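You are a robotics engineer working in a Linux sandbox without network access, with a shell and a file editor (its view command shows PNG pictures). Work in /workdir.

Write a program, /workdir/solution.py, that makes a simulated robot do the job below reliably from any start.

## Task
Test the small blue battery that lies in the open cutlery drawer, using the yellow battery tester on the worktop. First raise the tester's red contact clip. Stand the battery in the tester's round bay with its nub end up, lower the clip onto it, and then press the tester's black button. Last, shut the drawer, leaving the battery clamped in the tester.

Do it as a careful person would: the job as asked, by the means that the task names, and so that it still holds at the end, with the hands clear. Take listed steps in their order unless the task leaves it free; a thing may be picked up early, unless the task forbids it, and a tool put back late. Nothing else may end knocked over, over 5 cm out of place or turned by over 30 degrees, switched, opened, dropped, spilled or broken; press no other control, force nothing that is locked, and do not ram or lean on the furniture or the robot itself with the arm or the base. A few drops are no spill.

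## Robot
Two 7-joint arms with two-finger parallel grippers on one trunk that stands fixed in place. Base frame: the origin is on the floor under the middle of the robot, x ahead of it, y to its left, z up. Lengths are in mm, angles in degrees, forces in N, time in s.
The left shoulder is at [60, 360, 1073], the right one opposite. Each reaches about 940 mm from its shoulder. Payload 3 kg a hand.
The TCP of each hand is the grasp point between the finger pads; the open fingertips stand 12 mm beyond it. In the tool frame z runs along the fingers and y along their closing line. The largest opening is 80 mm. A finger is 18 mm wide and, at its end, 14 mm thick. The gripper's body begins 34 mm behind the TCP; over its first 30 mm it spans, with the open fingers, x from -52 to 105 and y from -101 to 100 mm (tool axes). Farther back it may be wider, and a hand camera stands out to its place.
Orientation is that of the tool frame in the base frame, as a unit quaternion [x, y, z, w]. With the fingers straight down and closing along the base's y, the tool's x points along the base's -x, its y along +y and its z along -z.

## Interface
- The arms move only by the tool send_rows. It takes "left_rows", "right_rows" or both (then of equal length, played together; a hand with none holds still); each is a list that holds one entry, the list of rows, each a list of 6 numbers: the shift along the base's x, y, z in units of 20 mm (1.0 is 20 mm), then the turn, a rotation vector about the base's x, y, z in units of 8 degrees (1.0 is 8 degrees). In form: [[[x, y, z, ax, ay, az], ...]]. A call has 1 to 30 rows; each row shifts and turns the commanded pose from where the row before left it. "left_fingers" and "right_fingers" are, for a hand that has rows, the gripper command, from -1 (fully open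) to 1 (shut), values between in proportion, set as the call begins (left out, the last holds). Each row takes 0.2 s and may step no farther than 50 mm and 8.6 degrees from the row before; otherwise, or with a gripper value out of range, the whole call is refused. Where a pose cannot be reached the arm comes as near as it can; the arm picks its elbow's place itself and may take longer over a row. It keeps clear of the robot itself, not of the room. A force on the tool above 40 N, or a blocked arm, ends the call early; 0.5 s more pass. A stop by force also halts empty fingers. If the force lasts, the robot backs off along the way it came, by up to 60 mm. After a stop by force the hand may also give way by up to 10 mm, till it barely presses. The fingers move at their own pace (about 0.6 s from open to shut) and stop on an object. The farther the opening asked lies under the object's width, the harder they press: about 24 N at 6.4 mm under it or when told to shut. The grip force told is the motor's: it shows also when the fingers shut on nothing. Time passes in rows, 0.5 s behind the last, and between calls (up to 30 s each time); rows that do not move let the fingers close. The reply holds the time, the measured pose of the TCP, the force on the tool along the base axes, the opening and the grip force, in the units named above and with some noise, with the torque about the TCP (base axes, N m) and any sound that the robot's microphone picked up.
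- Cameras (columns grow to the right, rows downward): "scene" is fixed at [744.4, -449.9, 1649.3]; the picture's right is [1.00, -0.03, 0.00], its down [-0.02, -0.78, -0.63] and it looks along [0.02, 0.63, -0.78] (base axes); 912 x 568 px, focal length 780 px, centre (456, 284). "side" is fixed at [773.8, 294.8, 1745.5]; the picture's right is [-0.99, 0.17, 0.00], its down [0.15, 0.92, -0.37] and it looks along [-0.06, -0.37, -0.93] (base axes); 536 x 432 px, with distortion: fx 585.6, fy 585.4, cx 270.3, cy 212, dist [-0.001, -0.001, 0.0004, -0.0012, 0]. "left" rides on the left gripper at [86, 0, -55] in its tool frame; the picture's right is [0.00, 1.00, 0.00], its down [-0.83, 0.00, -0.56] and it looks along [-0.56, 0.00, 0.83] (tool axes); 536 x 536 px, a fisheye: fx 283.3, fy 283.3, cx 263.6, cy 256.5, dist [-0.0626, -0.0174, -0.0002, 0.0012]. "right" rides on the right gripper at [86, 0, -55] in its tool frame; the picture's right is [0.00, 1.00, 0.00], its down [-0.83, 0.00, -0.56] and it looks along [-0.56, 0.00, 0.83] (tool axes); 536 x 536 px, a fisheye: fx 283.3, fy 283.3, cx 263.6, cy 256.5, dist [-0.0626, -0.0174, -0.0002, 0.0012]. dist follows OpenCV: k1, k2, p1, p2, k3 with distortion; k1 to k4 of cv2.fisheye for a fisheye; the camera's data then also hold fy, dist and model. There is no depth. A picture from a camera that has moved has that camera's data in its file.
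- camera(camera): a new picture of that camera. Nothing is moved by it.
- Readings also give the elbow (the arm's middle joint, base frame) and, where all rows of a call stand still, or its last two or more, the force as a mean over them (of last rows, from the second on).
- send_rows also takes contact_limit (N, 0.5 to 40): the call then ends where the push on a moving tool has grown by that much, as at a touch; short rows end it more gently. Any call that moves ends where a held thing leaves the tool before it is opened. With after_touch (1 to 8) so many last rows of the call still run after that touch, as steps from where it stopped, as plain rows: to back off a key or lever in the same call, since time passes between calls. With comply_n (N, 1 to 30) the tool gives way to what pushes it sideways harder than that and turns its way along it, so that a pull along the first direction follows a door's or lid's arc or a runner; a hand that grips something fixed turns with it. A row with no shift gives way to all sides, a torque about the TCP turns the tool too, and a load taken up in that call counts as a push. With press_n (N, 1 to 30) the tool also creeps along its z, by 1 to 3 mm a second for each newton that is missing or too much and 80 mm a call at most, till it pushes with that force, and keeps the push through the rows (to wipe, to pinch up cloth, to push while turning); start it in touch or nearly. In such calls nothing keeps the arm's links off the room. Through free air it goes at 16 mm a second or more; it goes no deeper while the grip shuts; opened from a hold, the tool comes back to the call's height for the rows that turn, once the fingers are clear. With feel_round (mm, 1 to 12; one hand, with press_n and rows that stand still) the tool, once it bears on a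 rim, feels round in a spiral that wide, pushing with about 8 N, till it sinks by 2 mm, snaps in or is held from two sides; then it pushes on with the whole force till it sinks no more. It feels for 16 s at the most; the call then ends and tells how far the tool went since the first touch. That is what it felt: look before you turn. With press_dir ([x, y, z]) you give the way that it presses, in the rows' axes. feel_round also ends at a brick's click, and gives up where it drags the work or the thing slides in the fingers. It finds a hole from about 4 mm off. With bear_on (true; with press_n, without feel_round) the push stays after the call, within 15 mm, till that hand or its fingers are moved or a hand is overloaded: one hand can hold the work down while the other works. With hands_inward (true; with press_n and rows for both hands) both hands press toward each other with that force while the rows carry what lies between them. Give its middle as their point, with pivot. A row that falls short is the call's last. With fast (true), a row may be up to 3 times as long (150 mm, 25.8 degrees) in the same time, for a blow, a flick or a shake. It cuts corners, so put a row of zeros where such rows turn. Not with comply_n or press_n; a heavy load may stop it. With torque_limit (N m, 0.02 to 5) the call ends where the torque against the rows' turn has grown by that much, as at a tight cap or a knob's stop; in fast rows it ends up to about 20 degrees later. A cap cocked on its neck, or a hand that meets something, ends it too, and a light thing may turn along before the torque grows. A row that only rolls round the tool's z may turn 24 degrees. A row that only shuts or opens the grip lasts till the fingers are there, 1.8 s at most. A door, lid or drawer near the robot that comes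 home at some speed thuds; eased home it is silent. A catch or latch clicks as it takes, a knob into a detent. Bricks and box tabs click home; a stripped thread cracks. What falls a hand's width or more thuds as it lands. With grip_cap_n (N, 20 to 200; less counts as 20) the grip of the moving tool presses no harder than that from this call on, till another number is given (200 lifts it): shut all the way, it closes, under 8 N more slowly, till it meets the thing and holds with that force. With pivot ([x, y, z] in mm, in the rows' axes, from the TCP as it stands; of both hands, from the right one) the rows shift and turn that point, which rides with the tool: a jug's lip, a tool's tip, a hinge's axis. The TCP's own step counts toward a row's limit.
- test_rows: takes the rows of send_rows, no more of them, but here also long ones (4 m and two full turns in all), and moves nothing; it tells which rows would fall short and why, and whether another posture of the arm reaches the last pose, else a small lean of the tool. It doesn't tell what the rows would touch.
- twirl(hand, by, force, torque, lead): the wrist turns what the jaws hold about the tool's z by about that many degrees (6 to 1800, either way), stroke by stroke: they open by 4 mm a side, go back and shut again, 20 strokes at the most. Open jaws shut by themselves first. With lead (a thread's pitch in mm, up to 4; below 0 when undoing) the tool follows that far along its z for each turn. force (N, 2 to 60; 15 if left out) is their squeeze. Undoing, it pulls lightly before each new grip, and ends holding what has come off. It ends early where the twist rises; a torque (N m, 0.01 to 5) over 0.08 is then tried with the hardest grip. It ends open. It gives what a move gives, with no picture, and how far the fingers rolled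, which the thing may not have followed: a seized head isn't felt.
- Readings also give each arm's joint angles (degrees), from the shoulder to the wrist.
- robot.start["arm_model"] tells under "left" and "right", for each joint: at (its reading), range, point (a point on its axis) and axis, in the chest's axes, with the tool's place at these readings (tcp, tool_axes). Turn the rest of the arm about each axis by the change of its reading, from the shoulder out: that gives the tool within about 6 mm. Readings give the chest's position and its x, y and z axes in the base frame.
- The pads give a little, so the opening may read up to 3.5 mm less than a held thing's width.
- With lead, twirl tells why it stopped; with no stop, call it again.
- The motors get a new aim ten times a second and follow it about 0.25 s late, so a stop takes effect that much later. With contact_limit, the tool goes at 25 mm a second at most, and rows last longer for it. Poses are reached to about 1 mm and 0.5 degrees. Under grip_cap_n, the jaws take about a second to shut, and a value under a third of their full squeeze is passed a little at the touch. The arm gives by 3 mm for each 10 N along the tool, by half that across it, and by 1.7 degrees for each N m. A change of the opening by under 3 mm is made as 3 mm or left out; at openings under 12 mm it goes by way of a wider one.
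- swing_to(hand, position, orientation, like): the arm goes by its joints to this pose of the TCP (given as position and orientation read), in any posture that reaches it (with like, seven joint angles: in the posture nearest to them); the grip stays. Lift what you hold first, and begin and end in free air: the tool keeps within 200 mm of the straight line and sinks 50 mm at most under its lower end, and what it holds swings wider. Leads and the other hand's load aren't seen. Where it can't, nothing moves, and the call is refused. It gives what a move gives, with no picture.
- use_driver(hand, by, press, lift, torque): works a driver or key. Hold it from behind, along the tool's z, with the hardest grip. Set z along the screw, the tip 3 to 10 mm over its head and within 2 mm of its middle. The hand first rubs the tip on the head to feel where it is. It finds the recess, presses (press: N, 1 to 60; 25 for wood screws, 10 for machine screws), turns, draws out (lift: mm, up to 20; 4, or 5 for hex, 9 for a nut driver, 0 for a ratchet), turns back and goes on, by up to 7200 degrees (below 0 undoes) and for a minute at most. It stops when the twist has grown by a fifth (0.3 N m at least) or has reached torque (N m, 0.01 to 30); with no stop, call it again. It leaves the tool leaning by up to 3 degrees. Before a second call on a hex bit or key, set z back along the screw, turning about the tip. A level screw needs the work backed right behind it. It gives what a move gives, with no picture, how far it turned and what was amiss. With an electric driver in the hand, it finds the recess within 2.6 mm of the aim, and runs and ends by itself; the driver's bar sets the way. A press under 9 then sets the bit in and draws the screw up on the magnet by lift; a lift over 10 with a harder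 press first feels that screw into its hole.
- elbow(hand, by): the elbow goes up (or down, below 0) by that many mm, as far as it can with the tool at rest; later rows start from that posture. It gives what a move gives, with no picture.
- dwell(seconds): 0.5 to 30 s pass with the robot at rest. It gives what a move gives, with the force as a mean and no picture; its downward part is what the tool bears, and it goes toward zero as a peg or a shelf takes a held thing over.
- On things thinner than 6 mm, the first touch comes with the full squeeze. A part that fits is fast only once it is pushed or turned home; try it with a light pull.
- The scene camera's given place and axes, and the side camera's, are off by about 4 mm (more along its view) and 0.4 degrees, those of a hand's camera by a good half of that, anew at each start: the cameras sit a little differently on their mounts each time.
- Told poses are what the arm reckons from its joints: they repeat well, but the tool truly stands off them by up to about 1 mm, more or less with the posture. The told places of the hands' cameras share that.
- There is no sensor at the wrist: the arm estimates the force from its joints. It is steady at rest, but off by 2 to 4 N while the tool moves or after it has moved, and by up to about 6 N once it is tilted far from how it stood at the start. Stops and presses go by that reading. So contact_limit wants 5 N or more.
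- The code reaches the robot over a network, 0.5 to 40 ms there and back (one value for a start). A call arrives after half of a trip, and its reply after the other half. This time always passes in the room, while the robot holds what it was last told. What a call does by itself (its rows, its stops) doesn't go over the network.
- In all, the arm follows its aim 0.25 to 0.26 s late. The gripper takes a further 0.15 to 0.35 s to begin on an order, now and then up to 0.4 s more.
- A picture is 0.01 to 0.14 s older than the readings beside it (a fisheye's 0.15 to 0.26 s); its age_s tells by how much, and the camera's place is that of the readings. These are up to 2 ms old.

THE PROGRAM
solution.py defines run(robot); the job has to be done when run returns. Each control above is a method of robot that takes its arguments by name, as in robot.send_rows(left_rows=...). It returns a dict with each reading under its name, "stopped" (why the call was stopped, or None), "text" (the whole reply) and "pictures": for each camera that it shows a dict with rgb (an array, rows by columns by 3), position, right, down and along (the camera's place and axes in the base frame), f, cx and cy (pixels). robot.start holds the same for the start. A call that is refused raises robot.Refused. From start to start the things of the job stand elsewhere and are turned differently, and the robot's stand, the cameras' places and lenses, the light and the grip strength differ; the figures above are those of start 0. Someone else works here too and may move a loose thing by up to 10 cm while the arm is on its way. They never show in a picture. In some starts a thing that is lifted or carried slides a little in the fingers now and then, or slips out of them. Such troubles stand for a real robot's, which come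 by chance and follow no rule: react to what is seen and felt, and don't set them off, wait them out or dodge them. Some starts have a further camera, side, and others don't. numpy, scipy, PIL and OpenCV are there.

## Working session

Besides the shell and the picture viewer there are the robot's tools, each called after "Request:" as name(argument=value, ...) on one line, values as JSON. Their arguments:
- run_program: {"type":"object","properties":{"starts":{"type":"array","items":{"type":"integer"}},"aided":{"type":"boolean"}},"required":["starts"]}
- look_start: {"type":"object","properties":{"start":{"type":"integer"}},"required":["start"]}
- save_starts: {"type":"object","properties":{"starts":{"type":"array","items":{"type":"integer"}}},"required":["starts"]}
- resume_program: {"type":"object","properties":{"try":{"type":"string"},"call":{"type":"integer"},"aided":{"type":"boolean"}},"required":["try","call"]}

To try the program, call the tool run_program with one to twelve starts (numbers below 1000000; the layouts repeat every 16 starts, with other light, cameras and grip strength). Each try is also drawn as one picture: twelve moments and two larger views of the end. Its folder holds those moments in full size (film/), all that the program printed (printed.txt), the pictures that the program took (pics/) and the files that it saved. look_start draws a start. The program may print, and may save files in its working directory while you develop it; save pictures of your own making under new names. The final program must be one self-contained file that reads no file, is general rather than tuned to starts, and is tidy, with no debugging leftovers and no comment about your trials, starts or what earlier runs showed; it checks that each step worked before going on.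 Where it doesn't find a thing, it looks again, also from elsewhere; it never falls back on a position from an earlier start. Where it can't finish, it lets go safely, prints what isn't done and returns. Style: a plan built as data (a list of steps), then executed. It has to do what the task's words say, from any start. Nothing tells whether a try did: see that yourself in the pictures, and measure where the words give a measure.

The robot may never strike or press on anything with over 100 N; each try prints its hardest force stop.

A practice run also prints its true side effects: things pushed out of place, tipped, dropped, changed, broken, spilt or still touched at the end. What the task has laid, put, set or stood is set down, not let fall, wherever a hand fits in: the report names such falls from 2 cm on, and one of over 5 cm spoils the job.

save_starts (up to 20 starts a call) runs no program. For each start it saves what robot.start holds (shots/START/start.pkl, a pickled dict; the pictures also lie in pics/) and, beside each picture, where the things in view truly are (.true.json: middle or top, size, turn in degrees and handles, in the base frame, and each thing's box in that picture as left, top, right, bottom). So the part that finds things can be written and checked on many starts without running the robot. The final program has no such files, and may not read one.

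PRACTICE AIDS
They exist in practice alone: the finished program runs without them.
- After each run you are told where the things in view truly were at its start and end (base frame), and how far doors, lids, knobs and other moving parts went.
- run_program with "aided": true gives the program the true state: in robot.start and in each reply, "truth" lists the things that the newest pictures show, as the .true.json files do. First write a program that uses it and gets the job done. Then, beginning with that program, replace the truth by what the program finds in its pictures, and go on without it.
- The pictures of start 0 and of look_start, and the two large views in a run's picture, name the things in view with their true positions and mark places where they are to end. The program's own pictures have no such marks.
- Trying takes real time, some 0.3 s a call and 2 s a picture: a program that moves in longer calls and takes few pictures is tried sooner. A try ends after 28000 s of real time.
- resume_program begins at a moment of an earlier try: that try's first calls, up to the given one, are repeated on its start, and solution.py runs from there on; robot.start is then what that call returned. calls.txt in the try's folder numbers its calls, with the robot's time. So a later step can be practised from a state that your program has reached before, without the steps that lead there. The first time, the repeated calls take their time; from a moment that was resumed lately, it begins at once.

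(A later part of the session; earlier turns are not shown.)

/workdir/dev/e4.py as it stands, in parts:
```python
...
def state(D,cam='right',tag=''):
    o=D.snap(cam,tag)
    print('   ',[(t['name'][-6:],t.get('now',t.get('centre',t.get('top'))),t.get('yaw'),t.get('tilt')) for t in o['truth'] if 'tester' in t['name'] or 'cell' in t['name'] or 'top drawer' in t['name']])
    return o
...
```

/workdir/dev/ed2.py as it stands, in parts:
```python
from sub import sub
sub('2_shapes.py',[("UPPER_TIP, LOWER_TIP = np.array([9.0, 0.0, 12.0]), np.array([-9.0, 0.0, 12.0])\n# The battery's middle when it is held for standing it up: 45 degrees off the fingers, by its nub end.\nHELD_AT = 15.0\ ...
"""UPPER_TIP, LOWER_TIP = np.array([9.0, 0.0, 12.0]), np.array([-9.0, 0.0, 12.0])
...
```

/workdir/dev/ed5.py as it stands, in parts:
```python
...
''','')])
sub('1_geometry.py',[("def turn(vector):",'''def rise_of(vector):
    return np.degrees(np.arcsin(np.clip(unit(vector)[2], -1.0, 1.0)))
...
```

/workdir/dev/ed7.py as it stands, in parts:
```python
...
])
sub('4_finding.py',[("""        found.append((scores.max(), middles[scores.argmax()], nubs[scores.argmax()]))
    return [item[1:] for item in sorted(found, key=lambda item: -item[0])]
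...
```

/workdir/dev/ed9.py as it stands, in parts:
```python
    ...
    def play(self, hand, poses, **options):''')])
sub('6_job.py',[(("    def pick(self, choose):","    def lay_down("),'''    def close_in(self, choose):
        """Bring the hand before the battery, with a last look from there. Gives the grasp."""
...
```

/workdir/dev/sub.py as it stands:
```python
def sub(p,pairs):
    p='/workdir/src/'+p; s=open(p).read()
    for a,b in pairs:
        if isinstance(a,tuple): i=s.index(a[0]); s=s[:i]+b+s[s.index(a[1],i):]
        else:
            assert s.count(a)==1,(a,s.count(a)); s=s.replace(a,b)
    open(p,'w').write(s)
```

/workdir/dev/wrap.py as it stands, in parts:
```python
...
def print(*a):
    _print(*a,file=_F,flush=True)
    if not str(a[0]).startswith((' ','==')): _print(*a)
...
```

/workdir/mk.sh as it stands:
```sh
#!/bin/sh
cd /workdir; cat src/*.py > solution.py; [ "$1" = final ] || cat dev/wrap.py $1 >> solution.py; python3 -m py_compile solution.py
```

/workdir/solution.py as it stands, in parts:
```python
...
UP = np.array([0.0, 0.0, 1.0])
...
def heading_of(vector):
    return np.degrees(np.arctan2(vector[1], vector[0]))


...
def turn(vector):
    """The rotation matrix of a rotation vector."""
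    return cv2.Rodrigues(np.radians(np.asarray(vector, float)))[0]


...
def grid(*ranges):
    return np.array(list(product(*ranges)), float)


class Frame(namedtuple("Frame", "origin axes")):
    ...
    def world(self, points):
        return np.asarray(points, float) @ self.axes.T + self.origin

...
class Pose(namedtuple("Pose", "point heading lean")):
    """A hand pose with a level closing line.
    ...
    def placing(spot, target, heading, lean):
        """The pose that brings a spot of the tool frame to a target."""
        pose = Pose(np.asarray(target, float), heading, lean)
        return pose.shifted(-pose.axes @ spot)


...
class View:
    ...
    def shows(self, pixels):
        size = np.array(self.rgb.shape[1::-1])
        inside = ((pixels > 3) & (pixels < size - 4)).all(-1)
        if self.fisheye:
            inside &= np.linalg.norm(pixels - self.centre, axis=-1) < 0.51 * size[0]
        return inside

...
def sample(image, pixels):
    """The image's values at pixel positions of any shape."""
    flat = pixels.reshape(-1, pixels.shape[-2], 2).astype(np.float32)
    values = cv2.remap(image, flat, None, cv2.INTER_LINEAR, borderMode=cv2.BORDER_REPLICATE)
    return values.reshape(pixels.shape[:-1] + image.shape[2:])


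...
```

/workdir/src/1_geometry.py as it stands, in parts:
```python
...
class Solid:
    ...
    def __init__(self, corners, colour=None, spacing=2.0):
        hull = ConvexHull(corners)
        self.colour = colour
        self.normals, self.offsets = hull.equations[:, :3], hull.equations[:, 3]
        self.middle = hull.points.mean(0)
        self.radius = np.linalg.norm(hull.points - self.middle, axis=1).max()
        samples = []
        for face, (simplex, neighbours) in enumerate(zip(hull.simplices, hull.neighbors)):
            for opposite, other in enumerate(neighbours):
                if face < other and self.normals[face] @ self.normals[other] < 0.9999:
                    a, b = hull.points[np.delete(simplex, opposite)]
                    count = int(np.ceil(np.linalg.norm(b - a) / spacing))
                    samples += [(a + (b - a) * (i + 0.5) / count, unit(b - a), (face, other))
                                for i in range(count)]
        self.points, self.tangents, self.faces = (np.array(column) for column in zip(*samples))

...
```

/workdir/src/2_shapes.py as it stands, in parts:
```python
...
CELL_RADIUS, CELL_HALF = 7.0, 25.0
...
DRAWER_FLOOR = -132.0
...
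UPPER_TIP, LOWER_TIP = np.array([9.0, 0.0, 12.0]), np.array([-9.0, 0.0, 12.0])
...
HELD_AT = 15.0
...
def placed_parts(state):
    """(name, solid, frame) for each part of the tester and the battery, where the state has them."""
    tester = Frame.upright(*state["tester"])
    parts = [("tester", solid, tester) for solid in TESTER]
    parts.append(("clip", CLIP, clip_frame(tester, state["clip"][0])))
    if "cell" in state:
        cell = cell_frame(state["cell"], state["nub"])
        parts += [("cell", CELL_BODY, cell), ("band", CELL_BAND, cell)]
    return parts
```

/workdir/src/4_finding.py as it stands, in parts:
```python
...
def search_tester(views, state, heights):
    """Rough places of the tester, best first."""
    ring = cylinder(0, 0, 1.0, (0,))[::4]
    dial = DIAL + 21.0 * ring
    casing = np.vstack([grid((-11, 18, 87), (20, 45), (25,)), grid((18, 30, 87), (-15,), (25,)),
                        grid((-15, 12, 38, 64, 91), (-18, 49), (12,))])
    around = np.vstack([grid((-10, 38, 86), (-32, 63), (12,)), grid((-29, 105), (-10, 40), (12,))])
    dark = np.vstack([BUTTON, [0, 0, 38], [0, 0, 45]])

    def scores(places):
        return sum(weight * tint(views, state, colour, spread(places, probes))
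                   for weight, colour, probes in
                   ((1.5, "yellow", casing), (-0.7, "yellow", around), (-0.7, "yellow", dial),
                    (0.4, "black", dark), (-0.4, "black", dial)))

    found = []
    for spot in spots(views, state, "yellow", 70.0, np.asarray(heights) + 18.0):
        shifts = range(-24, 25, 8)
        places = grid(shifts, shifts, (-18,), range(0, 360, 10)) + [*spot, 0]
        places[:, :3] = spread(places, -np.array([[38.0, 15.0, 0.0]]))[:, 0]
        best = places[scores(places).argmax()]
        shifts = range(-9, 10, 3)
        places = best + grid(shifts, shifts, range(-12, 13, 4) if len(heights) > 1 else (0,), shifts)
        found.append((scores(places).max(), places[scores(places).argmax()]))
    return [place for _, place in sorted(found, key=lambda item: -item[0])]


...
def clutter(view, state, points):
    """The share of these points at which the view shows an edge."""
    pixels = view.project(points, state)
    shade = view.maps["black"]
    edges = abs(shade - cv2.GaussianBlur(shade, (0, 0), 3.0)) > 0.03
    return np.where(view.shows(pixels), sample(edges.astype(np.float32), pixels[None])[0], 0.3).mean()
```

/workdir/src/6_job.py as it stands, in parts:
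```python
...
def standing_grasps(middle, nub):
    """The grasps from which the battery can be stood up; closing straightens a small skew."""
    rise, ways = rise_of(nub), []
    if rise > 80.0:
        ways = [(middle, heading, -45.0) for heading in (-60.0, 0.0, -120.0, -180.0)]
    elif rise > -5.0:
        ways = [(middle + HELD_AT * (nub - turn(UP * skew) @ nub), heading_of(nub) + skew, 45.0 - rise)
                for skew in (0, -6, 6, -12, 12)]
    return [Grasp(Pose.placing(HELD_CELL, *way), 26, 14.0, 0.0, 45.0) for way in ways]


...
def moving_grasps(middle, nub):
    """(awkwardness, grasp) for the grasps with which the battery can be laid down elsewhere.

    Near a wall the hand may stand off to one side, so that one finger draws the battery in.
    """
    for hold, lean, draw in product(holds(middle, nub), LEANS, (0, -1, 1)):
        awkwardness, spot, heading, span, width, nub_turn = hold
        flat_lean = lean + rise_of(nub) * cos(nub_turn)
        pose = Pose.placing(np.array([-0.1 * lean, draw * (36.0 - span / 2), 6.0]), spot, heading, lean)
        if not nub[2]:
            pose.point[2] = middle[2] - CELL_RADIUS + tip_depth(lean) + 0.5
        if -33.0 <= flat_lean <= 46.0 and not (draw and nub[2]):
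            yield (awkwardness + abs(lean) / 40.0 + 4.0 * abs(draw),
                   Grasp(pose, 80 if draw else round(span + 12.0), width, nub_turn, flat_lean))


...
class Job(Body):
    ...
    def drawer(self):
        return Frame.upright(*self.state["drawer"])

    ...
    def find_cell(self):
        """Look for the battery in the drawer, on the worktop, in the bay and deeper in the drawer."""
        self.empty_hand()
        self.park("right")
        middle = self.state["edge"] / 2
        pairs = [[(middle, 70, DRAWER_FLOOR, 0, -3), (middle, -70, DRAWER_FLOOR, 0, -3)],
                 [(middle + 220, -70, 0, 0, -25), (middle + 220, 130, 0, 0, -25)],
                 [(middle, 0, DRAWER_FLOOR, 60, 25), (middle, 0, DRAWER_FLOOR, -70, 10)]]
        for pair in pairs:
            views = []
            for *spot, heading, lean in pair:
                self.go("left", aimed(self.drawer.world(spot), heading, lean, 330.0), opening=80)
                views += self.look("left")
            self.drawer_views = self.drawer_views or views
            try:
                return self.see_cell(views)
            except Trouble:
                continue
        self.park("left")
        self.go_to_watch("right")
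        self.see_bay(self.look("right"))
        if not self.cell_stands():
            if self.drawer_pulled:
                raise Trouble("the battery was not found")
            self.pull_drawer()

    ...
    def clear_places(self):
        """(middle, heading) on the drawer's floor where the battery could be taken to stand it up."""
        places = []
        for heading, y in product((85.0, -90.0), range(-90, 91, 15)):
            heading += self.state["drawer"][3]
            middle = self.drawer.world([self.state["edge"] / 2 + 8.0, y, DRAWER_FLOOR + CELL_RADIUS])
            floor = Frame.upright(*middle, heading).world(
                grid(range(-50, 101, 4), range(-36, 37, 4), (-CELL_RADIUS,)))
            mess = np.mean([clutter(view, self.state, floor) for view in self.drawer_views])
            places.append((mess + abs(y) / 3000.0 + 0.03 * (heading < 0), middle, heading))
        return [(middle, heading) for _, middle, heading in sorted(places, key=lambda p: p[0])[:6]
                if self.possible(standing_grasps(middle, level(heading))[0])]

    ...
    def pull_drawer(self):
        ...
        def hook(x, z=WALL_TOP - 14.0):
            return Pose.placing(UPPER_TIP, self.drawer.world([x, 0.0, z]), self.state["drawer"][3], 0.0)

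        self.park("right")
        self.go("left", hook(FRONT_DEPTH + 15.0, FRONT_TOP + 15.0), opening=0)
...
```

```bash
cd /workdir/dev; cat > /tmp/e.py <<'EOF'
from sub import sub
sub('2_shapes.py',[('"""(name, solid, frame) for each part of the tester and the battery, where the state has them."""','"""(name, solid, frame) for each part of the tester and, if it is known, of the battery."""')])
sub('4_finding.py',[
("""        shifts = range(-9, 10, 3)
        places = best + grid(shifts, shifts, range(-12, 13, 4) if len(heights) > 1 else (0,), shifts)
""","""        shifts, rises = range(-9, 10, 3), range(-12, 13, 4) if len(heights) > 1 else (0,)
        places = best + grid(shifts, shifts, rises, shifts)
"""),
("""    edges = abs(shade - cv2.GaussianBlur(shade, (0, 0), 3.0)) > 0.03
    return np.where(view.shows(pixels), sample(edges.astype(np.float32), pixels[None])[0], 0.3).mean()
""","""    edges = (abs(shade - cv2.GaussianBlur(shade, (0, 0), 3.0)) > 0.03).astype(np.float32)
    return np.where(view.shows(pixels), sample(edges, pixels[None])[0], 0.3).mean()
""")])
sub('6_job.py',[
("""        ways = [(middle + HELD_AT * (nub - turn(UP * skew) @ nub), heading_of(nub) + skew, 45.0 - rise)
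                for skew in (0, -6, 6, -12, 12)]
""","""        ways = [(middle + HELD_AT * (nub - turn(UP * skew) @ nub), heading_of(nub) + skew,
                 45.0 - rise) for skew in (0, -6, 6, -12, 12)]
"""),
("""        pose = Pose.placing(np.array([-0.1 * lean, draw * (36.0 - span / 2), 6.0]), spot, heading, lean)
""","""        between = np.array([-0.1 * lean, draw * (36.0 - span / 2), 6.0])
        pose = Pose.placing(between, spot, heading, lean)
"""),
('"""Look for the battery in the drawer, on the worktop, in the bay and deeper in the drawer."""','"""Look for the battery in the drawer, on the worktop, in the bay and under the worktop."""'),
('"""(middle, heading) on the drawer\'s floor where the battery could be taken to stand it up."""','"""(middle, heading) on the drawer\'s floor from which the battery could be stood up."""'),
("""        places = []
        for heading, y in product((85.0, -90.0), range(-90, 91, 15)):
""","""        places, x = [], self.state["edge"] / 2 + 8.0
        for heading, y in product((85.0, -90.0), range(-90, 91, 15)):
"""),
("""self.drawer.world([self.state["edge"] / 2 + 8.0, y, DRAWER_FLOOR + CELL_RADIUS])""","""self.drawer.world([x, y, DRAWER_FLOOR + CELL_RADIUS])"""),
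("""            return Pose.placing(UPPER_TIP, self.drawer.world([x, 0.0, z]), self.state["drawer"][3], 0.0)
""","""            return Pose.placing(UPPER_TIP, self.drawer.world([x, 0.0, z]),
                                self.state["drawer"][3], 0.0)
""")])
EOF
PYTHONPATH=. python3 /tmp/e.py; cd ..; awk 'length>100{print FILENAME": "FNR": "length}' src/*.py; ./mk.sh final; python3 -m pyflakes solution.py 2>&1 | head; python3 - <<'EOF'
import ast,re,collections
s=open('/workdir/solution.py').read()
t=ast.parse(s)
names=set()
for n in ast.walk(t):
    if isinstance(n,(ast.FunctionDef,ast.ClassDef)): names.add(n.name)
for n in t.body:
    if isinstance(n,ast.Assign):
        for tg in n.targets:
            for m in ast.walk(tg):
                if isinstance(m,ast.Name): names.add(m.id)
    if isinstance(n,(ast.Import,ast.ImportFrom)):
        for a in n.names: names.add(a.asname or a.name)
print([n for n in names if len(re.findall(r'\b'+n+r'\b',s))<2])
attrs=set(re.findall(r'self\.(\w+)',s))
print([a for a in attrs if len(re.findall(r'\.'+a+r'\b',s))<2 and a not in names])
print([m.start() for m in re.finditer(r'\n\n\n\n',s)])
for m in re.finditer(r'(\n*)# -{10,}.*',s): print(len(m.group(1)),m.group(0).strip()[-30:])
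EOF
./mk.sh; cat dev/wrap.py | head -80; cat pr.sh
```

```text
python3.13: No module named pyflakes
['run']
['radius']
[]
3 --------------------- geometry
3 --------- shapes of the things
3 --------------------- pictures
3 --------------- finding things
3 --------- the arms in the room
3 ----------------------- grasps
3 ---------------------- the job
3 --------------------- the plan


# ======================= development harness (never in the final file)
import pickle as _pk, time as _tm, traceback as _tb
np.set_printoptions(precision=1, suppress=True, linewidth=200)
_print=print; _F=open('trace.txt','w')
def print(*a):
    _print(*a,file=_F,flush=True)
    if not str(a[0]).startswith((' ','==')): _print(*a)
_LOG=[]; _FITS=[]; _FAIL=[]; _T={}; _J=[None]; _STATES={}
_look=Body.look
def _note(r):
    for t in r.get('truth') or []: _T[t['name']]=t
class _R:
    def __init__(s,r): s.r=r; s.start=r.start; s.Refused=r.Refused; s.n=0; _note(r.start)
    def __getattr__(s,k):
        def f(**kw):
            o=getattr(s.r,k)(**kw); s.n+=1; _note(o)
            if k=='camera':
                j=_J[0]; _LOG.append(dict(cam=kw['camera'],pic=o['pictures'][kw['camera']],state={a:b for a,b in j.readings.items() if a not in('pictures','truth')},truth=o.get('truth'),est=dict(j.state),n=s.n))
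                print(f'  pic {len(_LOG)-1} {kw["camera"]}')
            elif k=='send_rows':
                h='left' if 'left_rows' in kw else 'right'
                snd=[l for l in o['text'].split('\n') if not l.startswith(('left','right','chest','time','stopped in'))]
                ex={a:b for a,b in kw.items() if 'rows' not in a}
                y=tool_frame(o,h).axes
                print(f'   c{s.n} t{o["time_s"]} {h[0]} n{len(kw[h+"_rows"][0])} {ex or ""} p{np.array(o[h+"_position"])} h{(heading_of(y[:,1])-90+228)%360-228:.0f} l{np.degrees(np.arctan2(y[2,0],-y[2,2])):.0f} F{o[h+"_force"]} w{o[h+"_width"]} J{np.round(o[h+"_joint angles"]).astype(int)}',('STOP '+o['stopped'][:90]) if o['stopped'] else '',snd or '')
            return o
        return f
def _lk(self,*c):
    V=_look(self,*c)
    for i,v in enumerate(V): v.idx=len(_LOG)-len(V)+i
    return V
Body.look=_lk
_refine=refine
def refine(views,state,slack,*a):
    st,q=_refine(views,state,slack,*a); s=''; things=slack; _FITS.append(dict(pics=[v.idx for v in views],start=dict(state),end=dict(st),slack=slack,q=q))
    if 'tester' in things:
        s+=f'tester {st["tester"]} clip {st["clip"][0]:.0f}'
        if 'battery tester bay' in _T: b=_T['battery tester bay']; s+=f' [err {st["tester"]-np.r_[b["top"],b["yaw"]+180]+[0,0,30,0]} clip {_T.get("battery tester contact clip",{}).get("now")}]'
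    if 'cell' in things:
        s+=f' cell {st["cell"]} nub {heading_of(st["nub"]):.0f} rise {rise_of(unit(st["nub"])):.0f}'
        if 'alkaline cell' in _T: s+=f' [err {st["cell"]-_T["alkaline cell"]["centre"]}]'
        if 'tester' in things: s+=f' foot {Frame.upright(*st["tester"]).local(st["cell"]-25*unit(st["nub"]))}'
    s+=''.join(f' {k[0]}m{st[k][:3]}' for k in slack if k in('left mount','right mount') and slack[k][0]>1.5)
    print('  fit',len(_FITS)-1,[v.idx for v in views],s,{k:round(float(v),2) for k,v in q.items() if v})
    return st,q
_sd=search_drawer
def search_drawer(*a):
    o=_sd(*a); d=_T.get('galley top drawer'); print('  drawer',o,d and o[0]-[d['centre'][0]-200,d['centre'][1],910,0]); return o
_na=needle_angle
def needle_angle(*a):
    o=_na(*a); print('  needle',o,_T.get('battery tester needle',{}).get('now'),_T.get('battery tester button',{}).get('now')); return o
def _wrapstep(i,st):
    def act(job):
        _J[0]=job; t=_tm.process_time()
        print(f'== {i} {st.name} (call {job.robot.n})')
        _STATES[job.robot.n]=(i,dict(job.state),job.grasp,dict(job.headings))
        try: st.act(job)
        except Trouble:
            _FAIL.append(dict(step=i,readings={a:b for a,b in job.readings.items() if a not in('pictures','truth')},state=dict(job.state),grasp=job.grasp and (tuple(job.grasp.pose),*job.grasp[1:]),headings=dict(job.headings),tb=_tb.format_exc()))
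            raise
        finally: print(f'  cpu {_tm.process_time()-t:.1f}')
    return st._replace(act=act)
PLAN[:]=[_wrapstep(i,s) for i,s in enumerate(PLAN)]
_run=run
def run(robot):
    try: _run(_R(robot))
    finally: _pk.dump(_LOG,open('log.pkl','wb')); _pk.dump(_FITS,open('fits.pkl','wb')); _pk.dump((_FAIL,{k:v for k,v in robot.start.items() if k!='pictures'}),open('fail.pkl','wb'))
#!/bin/sh
# pr.sh run from-pattern [n]
sed -n "/$2/,\$p" /workdir/runs/$1*/trace.txt | grep -v '^  pic\|^  cpu' | sed "s/stopped in row/row/; s/ (left hand): the force on the tool changed.*/ force/; s/ (right hand): the force on the tool changed.*/ force/; s/{'contact_limit': /{cl /; s/'[a-z]*_fingers': /f/; s/  */ /g; s/\[ /[/g" | cut -c1-210 | head -${3:-100}
```

```bash
cd /workdir/dev; grep -n "\.radius" ../src/*.py *.py | head; cat > /tmp/e.py <<'EOF'
from sub import sub
sub('1_geometry.py',[("        self.radius = np.linalg.norm(hull.points - self.middle, axis=1).max()\n","")])
EOF
PYTHONPATH=. python3 /tmp/e.py; cd ..; ./mk.sh
```

```text
../src/1_geometry.py:130:        self.radius = np.linalg.norm(hull.points - self.middle, axis=1).max()
```

Request:
run_program(starts=[55,64,50,51,52,54], aided=true)

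```text
start 55: the program ran to its end; ended at 231 s after 127 calls; force stops 0; side effects: none; picture: runs/020_start55/film.png
truly, at the start (base frame, mm): battery tester contact clip middle [803.0, 120.0, 993.0], turned to -0.0 degrees (shut 0.0, open 110.0); alkaline cell middle [687.0, -68.0, 785.0], turned -151.0 degrees; battery tester bay top [805.0, 117.0, 940.0], turned -150.0 degrees; battery tester button middle [785.0, 151.0, 939.0], slid to -0.0 (shut 0.0, open 2.0); galley top drawer middle [678.0, -41.0, 792.0], slid to 300.0 (shut 0.0, open 377.0); microwave power dial middle [901.0, 367.0, 1094.0], turned to 180.0 degrees (shut 0.0, open 180.0); microwave timer dial middle [901.0, 367.0, 1002.0], turned to 0.0 degrees (shut 0.0, open 300.0); battery tester middle [830.0, 149.0, 948.0], turned -150.0 degrees; microwave door middle [883.0, 583.0, 1044.0], turned to 0.0 degrees (shut 0.0, open 100.0); fork middle [622.0, 132.0, 780.0], turned -92.0 degrees
truly, at the end (base frame, mm): battery tester contact clip middle [803.0, 119.0, 994.0], turned to 2.1 degrees (shut 0.0, open 110.0); alkaline cell middle [805.0, 117.0, 965.0], turned -53.0 degrees; battery tester bay top [805.0, 116.0, 940.0], turned -149.0 degrees; battery tester button middle [785.0, 150.0, 939.0], slid to -0.0 (shut 0.0, open 2.0); galley top drawer middle [978.0, -41.0, 792.0], slid to -0.0 (shut 0.0, open 377.0); microwave power dial middle [901.0, 367.0, 1094.0], turned to 180.0 degrees (shut 0.0, open 180.0); microwave timer dial middle [901.0, 367.0, 1002.0], turned to 0.0 degrees (shut 0.0, open 300.0); battery tester middle [830.0, 148.0, 948.0], turned -149.0 degrees; battery tester needle middle [856.0, 157.0, 940.0], turned to 0.3 degrees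 (shut 0.0, open 96.0)
truly, parts that move: battery tester contact clip turns from 0 (shut) to 110 (open) degrees: -0 at the start, -0 to 100.9 on the way, 2.1 at the end; battery tester button slides from 0 (shut) to 2 (open) mm: -0 at the start, -0 to 2 on the way, -0 at the end; galley top drawer slides from 0 (shut) to 377 (open) mm: 300 at the start, -0 to 300 on the way, -0 at the end; microwave power dial turns from 0 (shut) to 180 (open) degrees: 180 at the start, 180 to 180 on the way, 180 at the end; microwave timer dial turns from 0 (shut) to 300 (open) degrees: 0 at the start, 0 to 0 on the way, 0 at the end; microwave door turns from 0 (shut) to 100 (open) degrees: 0 at the start, 0 to 0 on the way, 0 at the end; battery tester needle turns from 0 (shut) to 96 (open) degrees: 0 at the start, 0 to 86.8 on the way, 0.3 at the end; galley second drawer slides from 0 (shut) to 377 (open) mm: 0 at the start, 0 to 0 on the way, 0 at the end
Could not take the battery by its nub end: the arm cannot reach the battery that way.
Could not take the battery by its nub end: the arm cannot reach the battery that way.
Done.

start 64: the program ran to its end; ended at 213 s after 114 calls; force stops 0; side effects: none; picture: runs/020_start64/film.png
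truly, at the start (base frame, mm): battery tester contact clip middle [874.0, 1.0, 993.0], turned to -0.0 degrees (shut 0.0, open 110.0); alkaline cell middle [721.0, 96.0, 785.0], turned -78.0 degrees; battery tester bay top [876.0, -2.0, 940.0], turned -150.0 degrees; battery tester button middle [856.0, 32.0, 939.0], slid to -0.0 (shut 0.0, open 2.0); galley top drawer middle [678.0, 9.0, 792.0], slid to 300.0 (shut 0.0, open 377.0); fork middle [622.0, 182.0, 780.0], turned -92.0 degrees; fork middle [625.0, 142.0, 780.0], turned -91.0 degrees; fork middle [617.0, 101.0, 780.0], turned -91.0 degrees; microwave power dial middle [901.0, 417.0, 1094.0], turned to 180.0 degrees (shut 0.0, open 180.0)
truly, at the end (base frame, mm): battery tester contact clip middle [873.0, 1.0, 994.0], turned to 2.4 degrees (shut 0.0, open 110.0); alkaline cell middle [875.0, -3.0, 965.0], turned -68.0 degrees; battery tester bay top [875.0, -2.0, 940.0], turned -150.0 degrees; battery tester button middle [855.0, 32.0, 939.0], slid to -0.0 (shut 0.0, open 2.0); galley top drawer middle [978.0, 9.0, 792.0], slid to -0.0 (shut 0.0, open 377.0); microwave power dial middle [901.0, 417.0, 1094.0], turned to 180.0 degrees (shut 0.0, open 180.0); microwave timer dial middle [901.0, 417.0, 1002.0], turned to 0.0 degrees (shut 0.0, open 300.0); mini oven door middle [289.0, -662.0, 1071.0], turned to -0.0 degrees (shut 0.0, open 88.0)
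truly, parts that move: battery tester contact clip turns from 0 (shut) to 110 (open) degrees: -0 at the start, -0 to 101.3 on the way, 2.4 at the end; battery tester button slides from 0 (shut) to 2 (open) mm: -0 at the start, -0 to 2 on the way, -0 at the end; galley top drawer slides from 0 (shut) to 377 (open) mm: 300 at the start, -0 to 300 on the way, -0 at the end; microwave power dial turns from 0 (shut) to 180 (open) degrees: 180 at the start, 180 to 180 on the way, 180 at the end; mini oven door turns from 0 (shut) to 88 (open) degrees: -0 at the start, -0 to -0 on the way, -0 at the end; battery tester needle turns from 0 (shut) to 96 (open) degrees: 0 at the start, 0 to 86.8 on the way, 0.3 at the end; microwave timer dial turns from 0 (shut) to 300 (open) degrees: 0 at the start, 0 to 0 on the way, 0 at the end; galley second drawer slides from 0 (shut) to 377 (open) mm: 0 at the start, 0 to 0 on the way, 0 at the end
Done.

start 50: the program ran to its end; ended at 157 s after 93 calls; force stops 0; side effects: none; picture: runs/020_start50/film.png
truly, at the start (base frame, mm): battery tester contact clip middle [703.0, 47.0, 993.0], turned to -0.0 degrees (shut 0.0, open 110.0); alkaline cell middle [562.0, -97.0, 785.0], turned -105.0 degrees; battery tester bay top [705.0, 44.0, 940.0], turned -150.0 degrees; battery tester button middle [685.0, 78.0, 939.0], slid to -0.0 (shut 0.0, open 2.0); galley top drawer middle [578.0, -41.0, 792.0], slid to 300.0 (shut 0.0, open 377.0); microwave power dial middle [801.0, 367.0, 1094.0], turned to 180.0 degrees (shut 0.0, open 180.0); microwave timer dial middle [801.0, 367.0, 1002.0], turned to 0.0 degrees (shut 0.0, open 300.0); battery tester needle middle [756.0, 84.0, 940.0], turned to 0.0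 degrees (shut 0.0, open 96.0); battery tester middle [730.0, 76.0, 948.0], turned -150.0 degrees; dessert spoon middle [533.0, -211.0, 783.0], turned -89.0 degrees; dessert spoon middle [517.0, -158.0, 783.0], turned -89.0 degrees; microwave door middle [783.0, 583.0, 1044.0], turned to 0.0 degrees (shut 0.0, open 100.0)
truly, at the end (base frame, mm): battery tester contact clip middle [703.0, 47.0, 994.0], turned to 2.3 degrees (shut 0.0, open 110.0); alkaline cell middle [705.0, 43.0, 965.0], turned -70.0 degrees; battery tester bay top [705.0, 44.0, 940.0], turned -150.0 degrees; battery tester button middle [685.0, 77.0, 939.0], slid to -0.0 (shut 0.0, open 2.0); galley top drawer middle [878.0, -41.0, 792.0], slid to -0.0 (shut 0.0, open 377.0); microwave power dial middle [801.0, 367.0, 1094.0], turned to 180.0 degrees (shut 0.0, open 180.0); microwave timer dial middle [801.0, 367.0, 1002.0], turned to 0.0 degrees (shut 0.0, open 300.0); battery tester needle middle [756.0, 84.0, 940.0], turned to 0.3 degrees (shut 0.0, open 96.0); battery tester middle [730.0, 76.0, 948.0], turned -150.0 degrees; microwave door middle [783.0, 583.0, 1044.0], turned to 0.0 degrees (shut 0.0, open 100.0)
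truly, parts that move: battery tester contact clip turns from 0 (shut) to 110 (open) degrees: -0 at the start, -0 to 101.3 on the way, 2.3 at the end; battery tester button slides from 0 (shut) to 2 (open) mm: -0 at the start, -0 to 2 on the way, -0 at the end; galley top drawer slides from 0 (shut) to 377 (open) mm: 300 at the start, -0 to 300 on the way, -0 at the end; microwave power dial turns from 0 (shut) to 180 (open) degrees: 180 at the start, 180 to 180 on the way, 180 at the end; microwave timer dial turns from 0 (shut) to 300 (open) degrees: 0 at the start, 0 to 0 on the way, 0 at the end; battery tester needle turns from 0 (shut) to 96 (open) degrees: 0 at the start, 0 to 86.8 on the way, 0.3 at the end; microwave door turns from 0 (shut) to 100 (open) degrees: 0 at the start, 0 to 0 on the way, 0 at the end; galley second drawer slides from 0 (shut) to 377 (open) mm: 0 at the start, 0 to 0 on the way, 0 at the end
Done.

start 51: the program ran to its end; ended at 205 s after 116 calls; force stops 0; side effects: none; picture: runs/020_start51/film.png
truly, at the start (base frame, mm): battery tester contact clip middle [803.0, 29.0, 993.0], turned to -0.0 degrees (shut 0.0, open 110.0); alkaline cell middle [577.0, -66.0, 785.0], turned 159.0 degrees; battery tester bay top [805.0, 26.0, 940.0], turned -150.0 degrees; battery tester button middle [785.0, 60.0, 939.0], slid to -0.0 (shut 0.0, open 2.0); galley top drawer middle [678.0, -41.0, 792.0], slid to 300.0 (shut 0.0, open 377.0); dessert spoon middle [633.0, -211.0, 783.0], turned -89.0 degrees; dessert spoon middle [617.0, -157.0, 783.0], turned -89.0 degrees; battery tester middle [830.0, 58.0, 948.0], turned -150.0 degrees; fork middle [622.0, 132.0, 780.0], turned -92.0 degrees; battery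 tester needle middle [856.0, 66.0, 940.0], turned to 0.0 degrees (shut 0.0, open 96.0); microwave power dial middle [901.0, 367.0, 1094.0], turned to 180.0 degrees (shut 0.0, open 180.0); fork middle [625.0, 92.0, 780.0], turned -91.0 degrees; fork middle [617.0, 51.0, 780.0], turned -91.0 degrees
truly, at the end (base frame, mm): battery tester contact clip middle [803.0, 29.0, 994.0], turned to 2.3 degrees (shut 0.0, open 110.0); alkaline cell middle [805.0, 25.0, 965.0], turned -67.0 degrees; battery tester bay top [805.0, 26.0, 940.0], turned -150.0 degrees; battery tester button middle [785.0, 60.0, 939.0], slid to -0.0 (shut 0.0, open 2.0); galley top drawer middle [978.0, -41.0, 792.0], slid to -0.0 (shut 0.0, open 377.0); microwave power dial middle [901.0, 367.0, 1094.0], turned to 180.0 degrees (shut 0.0, open 180.0); microwave timer dial middle [901.0, 367.0, 1002.0], turned to 0.0 degrees (shut 0.0, open 300.0); battery tester middle [830.0, 58.0, 948.0], turned -150.0 degrees; battery tester needle middle [856.0, 66.0, 940.0], turned to 0.3 degrees (shut 0.0, open 96.0)
truly, parts that move: battery tester contact clip turns from 0 (shut) to 110 (open) degrees: -0 at the start, -0 to 102.2 on the way, 2.3 at the end; battery tester button slides from 0 (shut) to 2 (open) mm: -0 at the start, -0 to 2 on the way, -0 at the end; galley top drawer slides from 0 (shut) to 377 (open) mm: 300 at the start, -0 to 300 on the way, -0 at the end; battery tester needle turns from 0 (shut) to 96 (open) degrees: 0 at the start, 0 to 86.8 on the way, 0.3 at the end; microwave power dial turns from 0 (shut) to 180 (open) degrees: 180 at the start, 180 to 180 on the way, 180 at the end; microwave timer dial turns from 0 (shut) to 300 (open) degrees: 0 at the start, 0 to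 0 on the way, 0 at the end; galley second drawer slides from 0 (shut) to 377 (open) mm: 0 at the start, 0 to 0 on the way, 0 at the end; microwave door turns from 0 (shut) to 100 (open) degrees: 0 at the start, 0 to 0 on the way, 0 at the end
Done.

start 52: the program ran to its end; ended at 208 s after 114 calls; force stops 0; side effects: none; picture: runs/020_start52/film.png
truly, at the start (base frame, mm): battery tester contact clip middle [803.0, 43.0, 993.0], turned to -0.0 degrees (shut 0.0, open 110.0); alkaline cell middle [557.0, -97.0, 785.0], turned -106.0 degrees; battery tester bay top [805.0, 40.0, 940.0], turned -150.0 degrees; battery tester button middle [785.0, 74.0, 939.0], slid to -0.0 (shut 0.0, open 2.0); galley top drawer middle [678.0, -41.0, 792.0], slid to 300.0 (shut 0.0, open 377.0); microwave power dial middle [901.0, 367.0, 1094.0], turned to 180.0 degrees (shut 0.0, open 180.0); microwave timer dial middle [901.0, 367.0, 1002.0], turned to 0.0 degrees (shut 0.0, open 300.0); microwave door middle [883.0, 583.0, 1044.0], turned to 0.0 degrees (shut 0.0, open 100.0); battery tester middle [830.0, 72.0, 948.0], turned -150.0 degrees; battery tester needle middle [856.0, 80.0, 940.0], turned to 0.0 degrees (shut 0.0, open 96.0)
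truly, at the end (base frame, mm): battery tester contact clip middle [803.0, 43.0, 994.0], turned to 2.1 degrees (shut 0.0, open 110.0); alkaline cell middle [804.0, 40.0, 965.0], turned -58.0 degrees; battery tester bay top [805.0, 40.0, 940.0], turned -150.0 degrees; battery tester button middle [785.0, 74.0, 939.0], slid to -0.0 (shut 0.0, open 2.0); galley top drawer middle [978.0, -41.0, 792.0], slid to -0.0 (shut 0.0, open 377.0); microwave power dial middle [901.0, 367.0, 1094.0], turned to 180.0 degrees (shut 0.0, open 180.0); microwave timer dial middle [901.0, 367.0, 1002.0], turned to 0.0 degrees (shut 0.0, open 300.0); battery tester middle [830.0, 72.0, 948.0], turned -150.0 degrees; battery tester needle middle [856.0, 80.0, 940.0], turned to 0.3 degrees (shut 0.0, open 96.0)
truly, parts that move: battery tester contact clip turns from 0 (shut) to 110 (open) degrees: -0 at the start, -0 to 100.6 on the way, 2.1 at the end; battery tester button slides from 0 (shut) to 2 (open) mm: -0 at the start, -0 to 2 on the way, -0 at the end; galley top drawer slides from 0 (shut) to 377 (open) mm: 300 at the start, -0 to 300 on the way, -0 at the end; microwave power dial turns from 0 (shut) to 180 (open) degrees: 180 at the start, 180 to 180 on the way, 180 at the end; microwave timer dial turns from 0 (shut) to 300 (open) degrees: 0 at the start, 0 to 0 on the way, 0 at the end; microwave door turns from 0 (shut) to 100 (open) degrees: 0 at the start, 0 to 0 on the way, 0 at the end; battery tester needle turns from 0 (shut) to 96 (open) degrees: 0 at the start, 0 to 86.8 on the way, 0.3 at the end; galley second drawer slides from 0 (shut) to 377 (open) mm: 0 at the start, 0 to 0 on the way, 0 at the end
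Done.

start 54: the program ran to its end; ended at 192 s after 111 calls; force stops 0; side effects: none; picture: runs/020_start54/film.png
truly, at the start (base frame, mm): battery tester contact clip middle [803.0, -17.0, 993.0], turned to -0.0 degrees (shut 0.0, open 110.0); alkaline cell middle [683.0, 7.0, 785.0], turned -45.0 degrees; battery tester bay top [805.0, -20.0, 940.0], turned -150.0 degrees; battery tester button middle [785.0, 14.0, 939.0], slid to -0.0 (shut 0.0, open 2.0); galley top drawer middle [678.0, -41.0, 792.0], slid to 300.0 (shut 0.0, open 377.0)
truly, at the end (base frame, mm): battery tester contact clip middle [803.0, -17.0, 994.0], turned to 2.2 degrees (shut 0.0, open 110.0); alkaline cell middle [805.0, -20.0, 965.0], turned -71.0 degrees; battery tester bay top [805.0, -20.0, 940.0], turned -150.0 degrees; battery tester button middle [785.0, 13.0, 939.0], slid to -0.0 (shut 0.0, open 2.0); galley top drawer middle [978.0, -41.0, 792.0], slid to 0.0 (shut 0.0, open 377.0); microwave power dial middle [901.0, 367.0, 1094.0], turned to 180.0 degrees (shut 0.0, open 180.0); microwave timer dial middle [901.0, 367.0, 1002.0], turned to 0.0 degrees (shut 0.0, open 300.0)
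truly, parts that move: battery tester contact clip turns from 0 (shut) to 110 (open) degrees: -0 at the start, -0 to 102.3 on the way, 2.2 at the end; battery tester button slides from 0 (shut) to 2 (open) mm: -0 at the start, -0 to 2 on the way, -0 at the end; galley top drawer slides from 0 (shut) to 377 (open) mm: 300 at the start, -0 to 300 on the way, 0 at the end; battery tester needle turns from 0 (shut) to 96 (open) degrees: 0 at the start, 0 to 86.8 on the way, 0.3 at the end; microwave timer dial turns from 0 (shut) to 300 (open) degrees: 0 at the start, 0 to 0 on the way, 0 at the end; microwave power dial turns from 0 (shut) to 180 (open) degrees: 180 at the start, 180 to 180 on the way, 180 at the end; galley second drawer slides from 0 (shut) to 377 (open) mm: 0 at the start, 0 to 0 on the way, 0 at the end; galley third drawer slides from 0 (shut) to 377 (open) mm: 0 at the start, 0 to 0 on the way, 0 at the end
Done.
```

```bash
cd /workdir; ./pr.sh 020_start55 '== 2' 60
```

```text
== 2 find the battery (call 25)
 c26 t38.1 l n20 p[508. 28.3 990.7] h-0 l-3 F[0.3, 0.0, -1.8] w0.0 J[45 6 -9 125 -1 47 37] 
 c27 t40.5 l n6 {f-1.0} p[507.9 28.5 990.9] h-0 l-3 F[0.4, -0.4, -1.8] w79.8 J[45 6 -9 125 -1 47 37] 
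 c30 t43.1 l n5 p[507.8 -111.1 989.6] h-0 l-3 F[-1.0, 0.2, 0.0] w79.8 J[54 21 -8 103 0 54 46] 
 fit 7 [9, 10] cell [685.1 -68. 785.6] nub -152 rise 4 [err [-1.9 0. 0.6]] {'cell': 0.96, 'band': 0.88}
 fit 8 [9, 10] cell [686.3 -68. 784.4] nub -150 rise 0 [err [-0.7 -0. -0.6]] {'cell': 0.91, 'band': 0.91}
 fit 9 [9, 10] cell [698.1 -60.9 784.7] nub 22 rise -15 [err [11.1 7.1 -0.3]] {'cell': 0.81, 'band': 0.22}
 fit 10 [9, 10] cell [696.7 -62. 784.4] nub 29 rise 0 [err [9.7 6. -0.6]] {'cell': 0.81, 'band': 0.1}
 fit 11 [9, 10] cell [805.3 115.5 964.4] nub 0 rise 90 [err [118.3 183.5 179.4]] {}
== 5 take the battery by its nub end (call 32)
 c33 t47.1 l n6 {f0.35} p[507.9 -111.3 989.7] h0 l-3 F[-1.2, -0.2, -0.6] w25.8 J[54 21 -8 103 0 54 47] 
 c34 t52.2 l n23 p[646.6 -90.9 824.5] h-150 l45 F[0.2, -0.2, 1.4] w25.8 J[51 51 -8 85 -55 48 -64] 
Could not take the battery by its nub end: the arm cannot reach the battery that way.
== 2 find the battery (call 35)
 c36 t58.4 l n23 p[508.6 28. 989.5] h-0 l-3 F[-1.1, -0.5, -2.2] w25.8 J[44 6 -7 124 -2 47 38] 
 c37 t60.9 l n6 {f-1.0} p[508.3 28.9 989.4] h-0 l-3 F[-0.6, 0.4, -1.0] w79.8 J[44 6 -7 124 -2 47 38] 
 c40 t63.5 l n5 p[508. -112. 989.9] h0 l-3 F[-1.8, 0.4, -1.9] w79.8 J[52 21 -5 103 0 54 47] 
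 fit 12 [11, 12] cell [685.1 -68. 785.6] nub -152 rise 4 [err [-1.9 0. 0.6]] {'cell': 0.95, 'band': 0.83}
 fit 13 [11, 12] cell [686.2 -68. 784.4] nub -150 rise 0 [err [-0.8 -0. -0.6]] {'cell': 0.83, 'band': 0.87}
 fit 14 [11, 12] cell [696.3 -61.6 785.3] nub 26 rise -6 [err [9.3 6.4 0.3]] {'cell': 0.81, 'band': 0.13}
 fit 15 [11, 12] cell [696.2 -62.1 784.4] nub 30 rise 0 [err [9.2 5.9 -0.6]] {'cell': 0.8, 'band': 0.08}
 fit 16 [11, 12] cell [805.3 115.5 964.4] nub 0 rise 90 [err [118.3 183.5 179.4]] {}
== 5 take the battery by its nub end (call 42)
 c43 t67.3 l n6 {f0.35} p[507.9 -111.9 990.2] h-0 l-3 F[-1.7, -0.8, -1.6] w25.8 J[52 21 -5 103 0 54 47] 
 c44 t72.0 l n21 p[649.2 -97.7 824.8] h-138 l45 F[-0.2, -0.9, -0.1] w25.8 J[49 56 -4 74 -50 61 -62] 
Could not take the battery by its nub end: the arm cannot reach the battery that way.
== 2 find the battery (call 45)
 c46 t77.8 l n21 p[508.5 28.9 989.9] h0 l-3 F[-0.1, -0.8, -0.2] w25.8 J[41 6 -4 124 -2 48 39] 
 c47 t80.1 l n6 {f-1.0} p[508.6 28.8 990.2] h0 l-3 F[0.8, -0.5, -0.7] w79.8 J[41 6 -4 124 -2 48 38] 
 c50 t82.7 l n5 p[507.2 -112.3 990. ] h0 l-3 F[-1.9, -0.6, -0.3] w79.8 J[49 21 -2 103 -2 54 48] 
 fit 17 [13, 14] cell [686.2 -68.2 784.5] nub -151 rise 3 [err [-0.8 -0.2 -0.5]] {'cell': 0.98, 'band': 0.92}
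 fit 18 [13, 14] cell [686.5 -68.1 784.4] nub -150 rise 0 [err [-0.5 -0.1 -0.6]] {'cell': 0.89, 'band': 0.93}
 fit 19 [13, 14] cell [688.9 -66.8 784.5] nub 27 rise -6 [err [1.9 1.2 -0.5]] {'cell': 0.77, 'band': 0.94}
 fit 20 [13, 14] cell [688.6 -66.9 784.4] nub 30 rise 0 [err [1.6 1.1 -0.6]] {'cell': 0.78, 'band': 0.64}
 fit 21 [13, 14] cell [805.3 115.5 964.4] nub 0 rise 90 [err [118.3 183.5 179.4]] {}
== 4 lay the battery handy (call 52)
 c53 t90.5 l n6 {f0.35} p[507.7 -112.1 989.9] h0 l-3 F[-0.8, -0.2, -0.9] w25.8 J[49 21 -2 103 -2 54 48] 
 c54 t92.4 l n7 p[678. -72.5 835.1] h30 l-12 F[0.5, -1.2, -0.4] w25.8 J[46 52 -12 77 -2 47 70] 
 fit 22 [15] cell [687.5 -68.1 784.4] nub -150 rise 0 [err [0.5 -0.1 -0.6]] {'cell': 0.8, 'band': 0.85}
 fit 23 [15] cell [679.1 -73. 784.4] nub 29 rise 0 [err [-7.9 -5. -0.6]] {'cell': 0.33, 'band': 0.43}
 fit 24 [15] cell [668.9 -78.8 784.4] nub -150 rise 0 [err [-18.1 -10.8 -0.6]] {'cell': 0.48, 'band': 0.1}
 fit 25 [15] cell [687.5 -68.1 784.4] nub -150 rise 0 [err [0.5 -0.1 -0.6]] {'cell': 0.8, 'band': 0.85}
 fit 26 [15] cell [697.9 -62.2 784.4] nub 30 rise 0 [err [10.9 5.8 -0.6]] {'cell': 0.58, 'band': 0.17}
 c57 t95.7 l n8 {cl 7.0} p[688.2 -67.5 800.4] h30 l-12 F[-2.6, -0.9, 0.2] w25.8 J[44 57 -11 74 -2 45 70] 
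 c58 t99.0 l n16 {cl 6.0} p[688.2 -67.4 792. ] h31 l-12 F[-0.2, -1.6, -0.9] w25.8 J[44 58 -11 74 -2 45 70] STOP row 14 force
 c59 t99.7 l n1 p[688.2 -67.5 792. ] h31 l-12 F[-0.5, -1.9, -0.9] w25.8 J[44 58 -11 74 -2 45 70] 
 c60 t101.8 l n6 {f1.0} p[687.9 -67.4 793.6] h31 l-12 F[-0.6, -1.2, -1.6] w12.9 J[44 57 -11 74 -2 45 70] 
 c61 t102.9 l n3 p[682.9 -71.4 819.7] h30 l-12 F[-0.8, 0.8, -1.8] w12.9 J[45 54 -12 76 -2 46 70] 
 c62 t107.3 l n18 p[627.9 -71. 814.9] h-95 l-12 F[0.8, 0.6, -2.4] w12.9 J[11 50 29 92 -17 38 -52] 
 c63 t111.1 l n20 {cl 6.0} p[627.6 -70.5 793. ] h-95 l-12 F[-0.6, 0.3, -0.1] w12.9 J[12 52 28 91 -18 37 -52] STOP row 16 force
 c64 t113.2 l n6 {f0.30000000000000004} p[627.6 -70.5 793. ] h-95 l-12 F[-0.5, -0.1, -0.5] w28.1 J[12 52 28 91 -18 37 -52] 
 c65 t114.5 l n4 p[626.8 -71.5 832.3] h-95 l-12 F[-0.3, 1.2, -1.9] w28.1 J[11 48 29 93 -17 39 -52] 
== 5 take the battery by its nub end (call 65)
 c66 t116.7 l n6 {f0.35} p[627.3 -72.3 832.5] h-95 l-12 F[-0.2, 1.1, -2.0] w25.1 J[11 48 29 92 -17 39 -52] 
 c67 t117.8 l n2 p[626.6 -70.8 882.1] h-95 l-12 F[-1.6, 0.1, -1.2] w25.1 J[9 43 31 93 -15 44 -52] 
 c68 t123.7 l n27 p[632.5 -25.5 882.7] h85 l45 F[0.1, -0.1, -2.0] w25.1 J[11 36 19 103 55 38 66] 
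 c69 t124.8 l n2 p[631.3 -25.3 824.4] h85 l45 F[0.2, -0.1, -1.1] w25.1 J[11 43 20 102 57 34 61] 
 fit 27 [16] cell [627.8 -69.2 784.4] nub 86 rise 0 [err [0.8 -0.2 -0.6]] {'cell': 1.0, 'band': 0.98}
 fit 28 [16] cell [627.8 -69.2 784.4] nub 86 rise 0 [err [0.8 -0.2 -0.6]] {'cell': 1.0, 'band': 0.98}
 fit 29 [16] cell [626.7 -83.1 784.4] nub -94 rise 0 [err [-0.3 -14.1 -0.6]] {'cell': 0.8}
```

View /workdir/runs/020_start55/film.png

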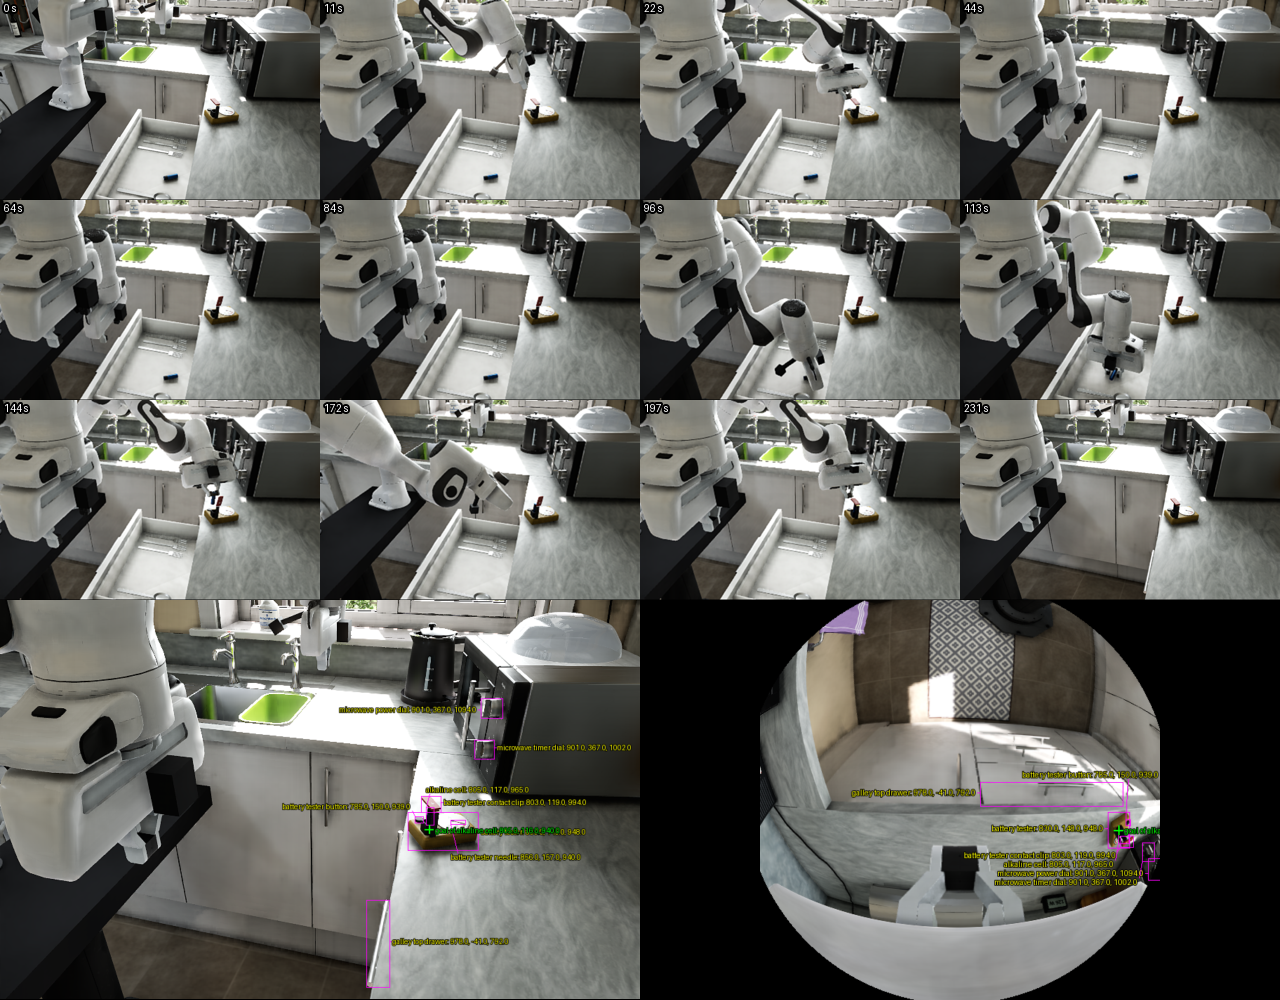

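```bash
cd /workdir; ./mk.sh final; grep -c "development harness" solution.py; grep -n "open(\|pickle\|truth" solution.py; md5sum solution.py; cp solution.py dev/final_v1.py
```

```text
0
b1761f07525118637a717250fc8f4324  solution.py
```

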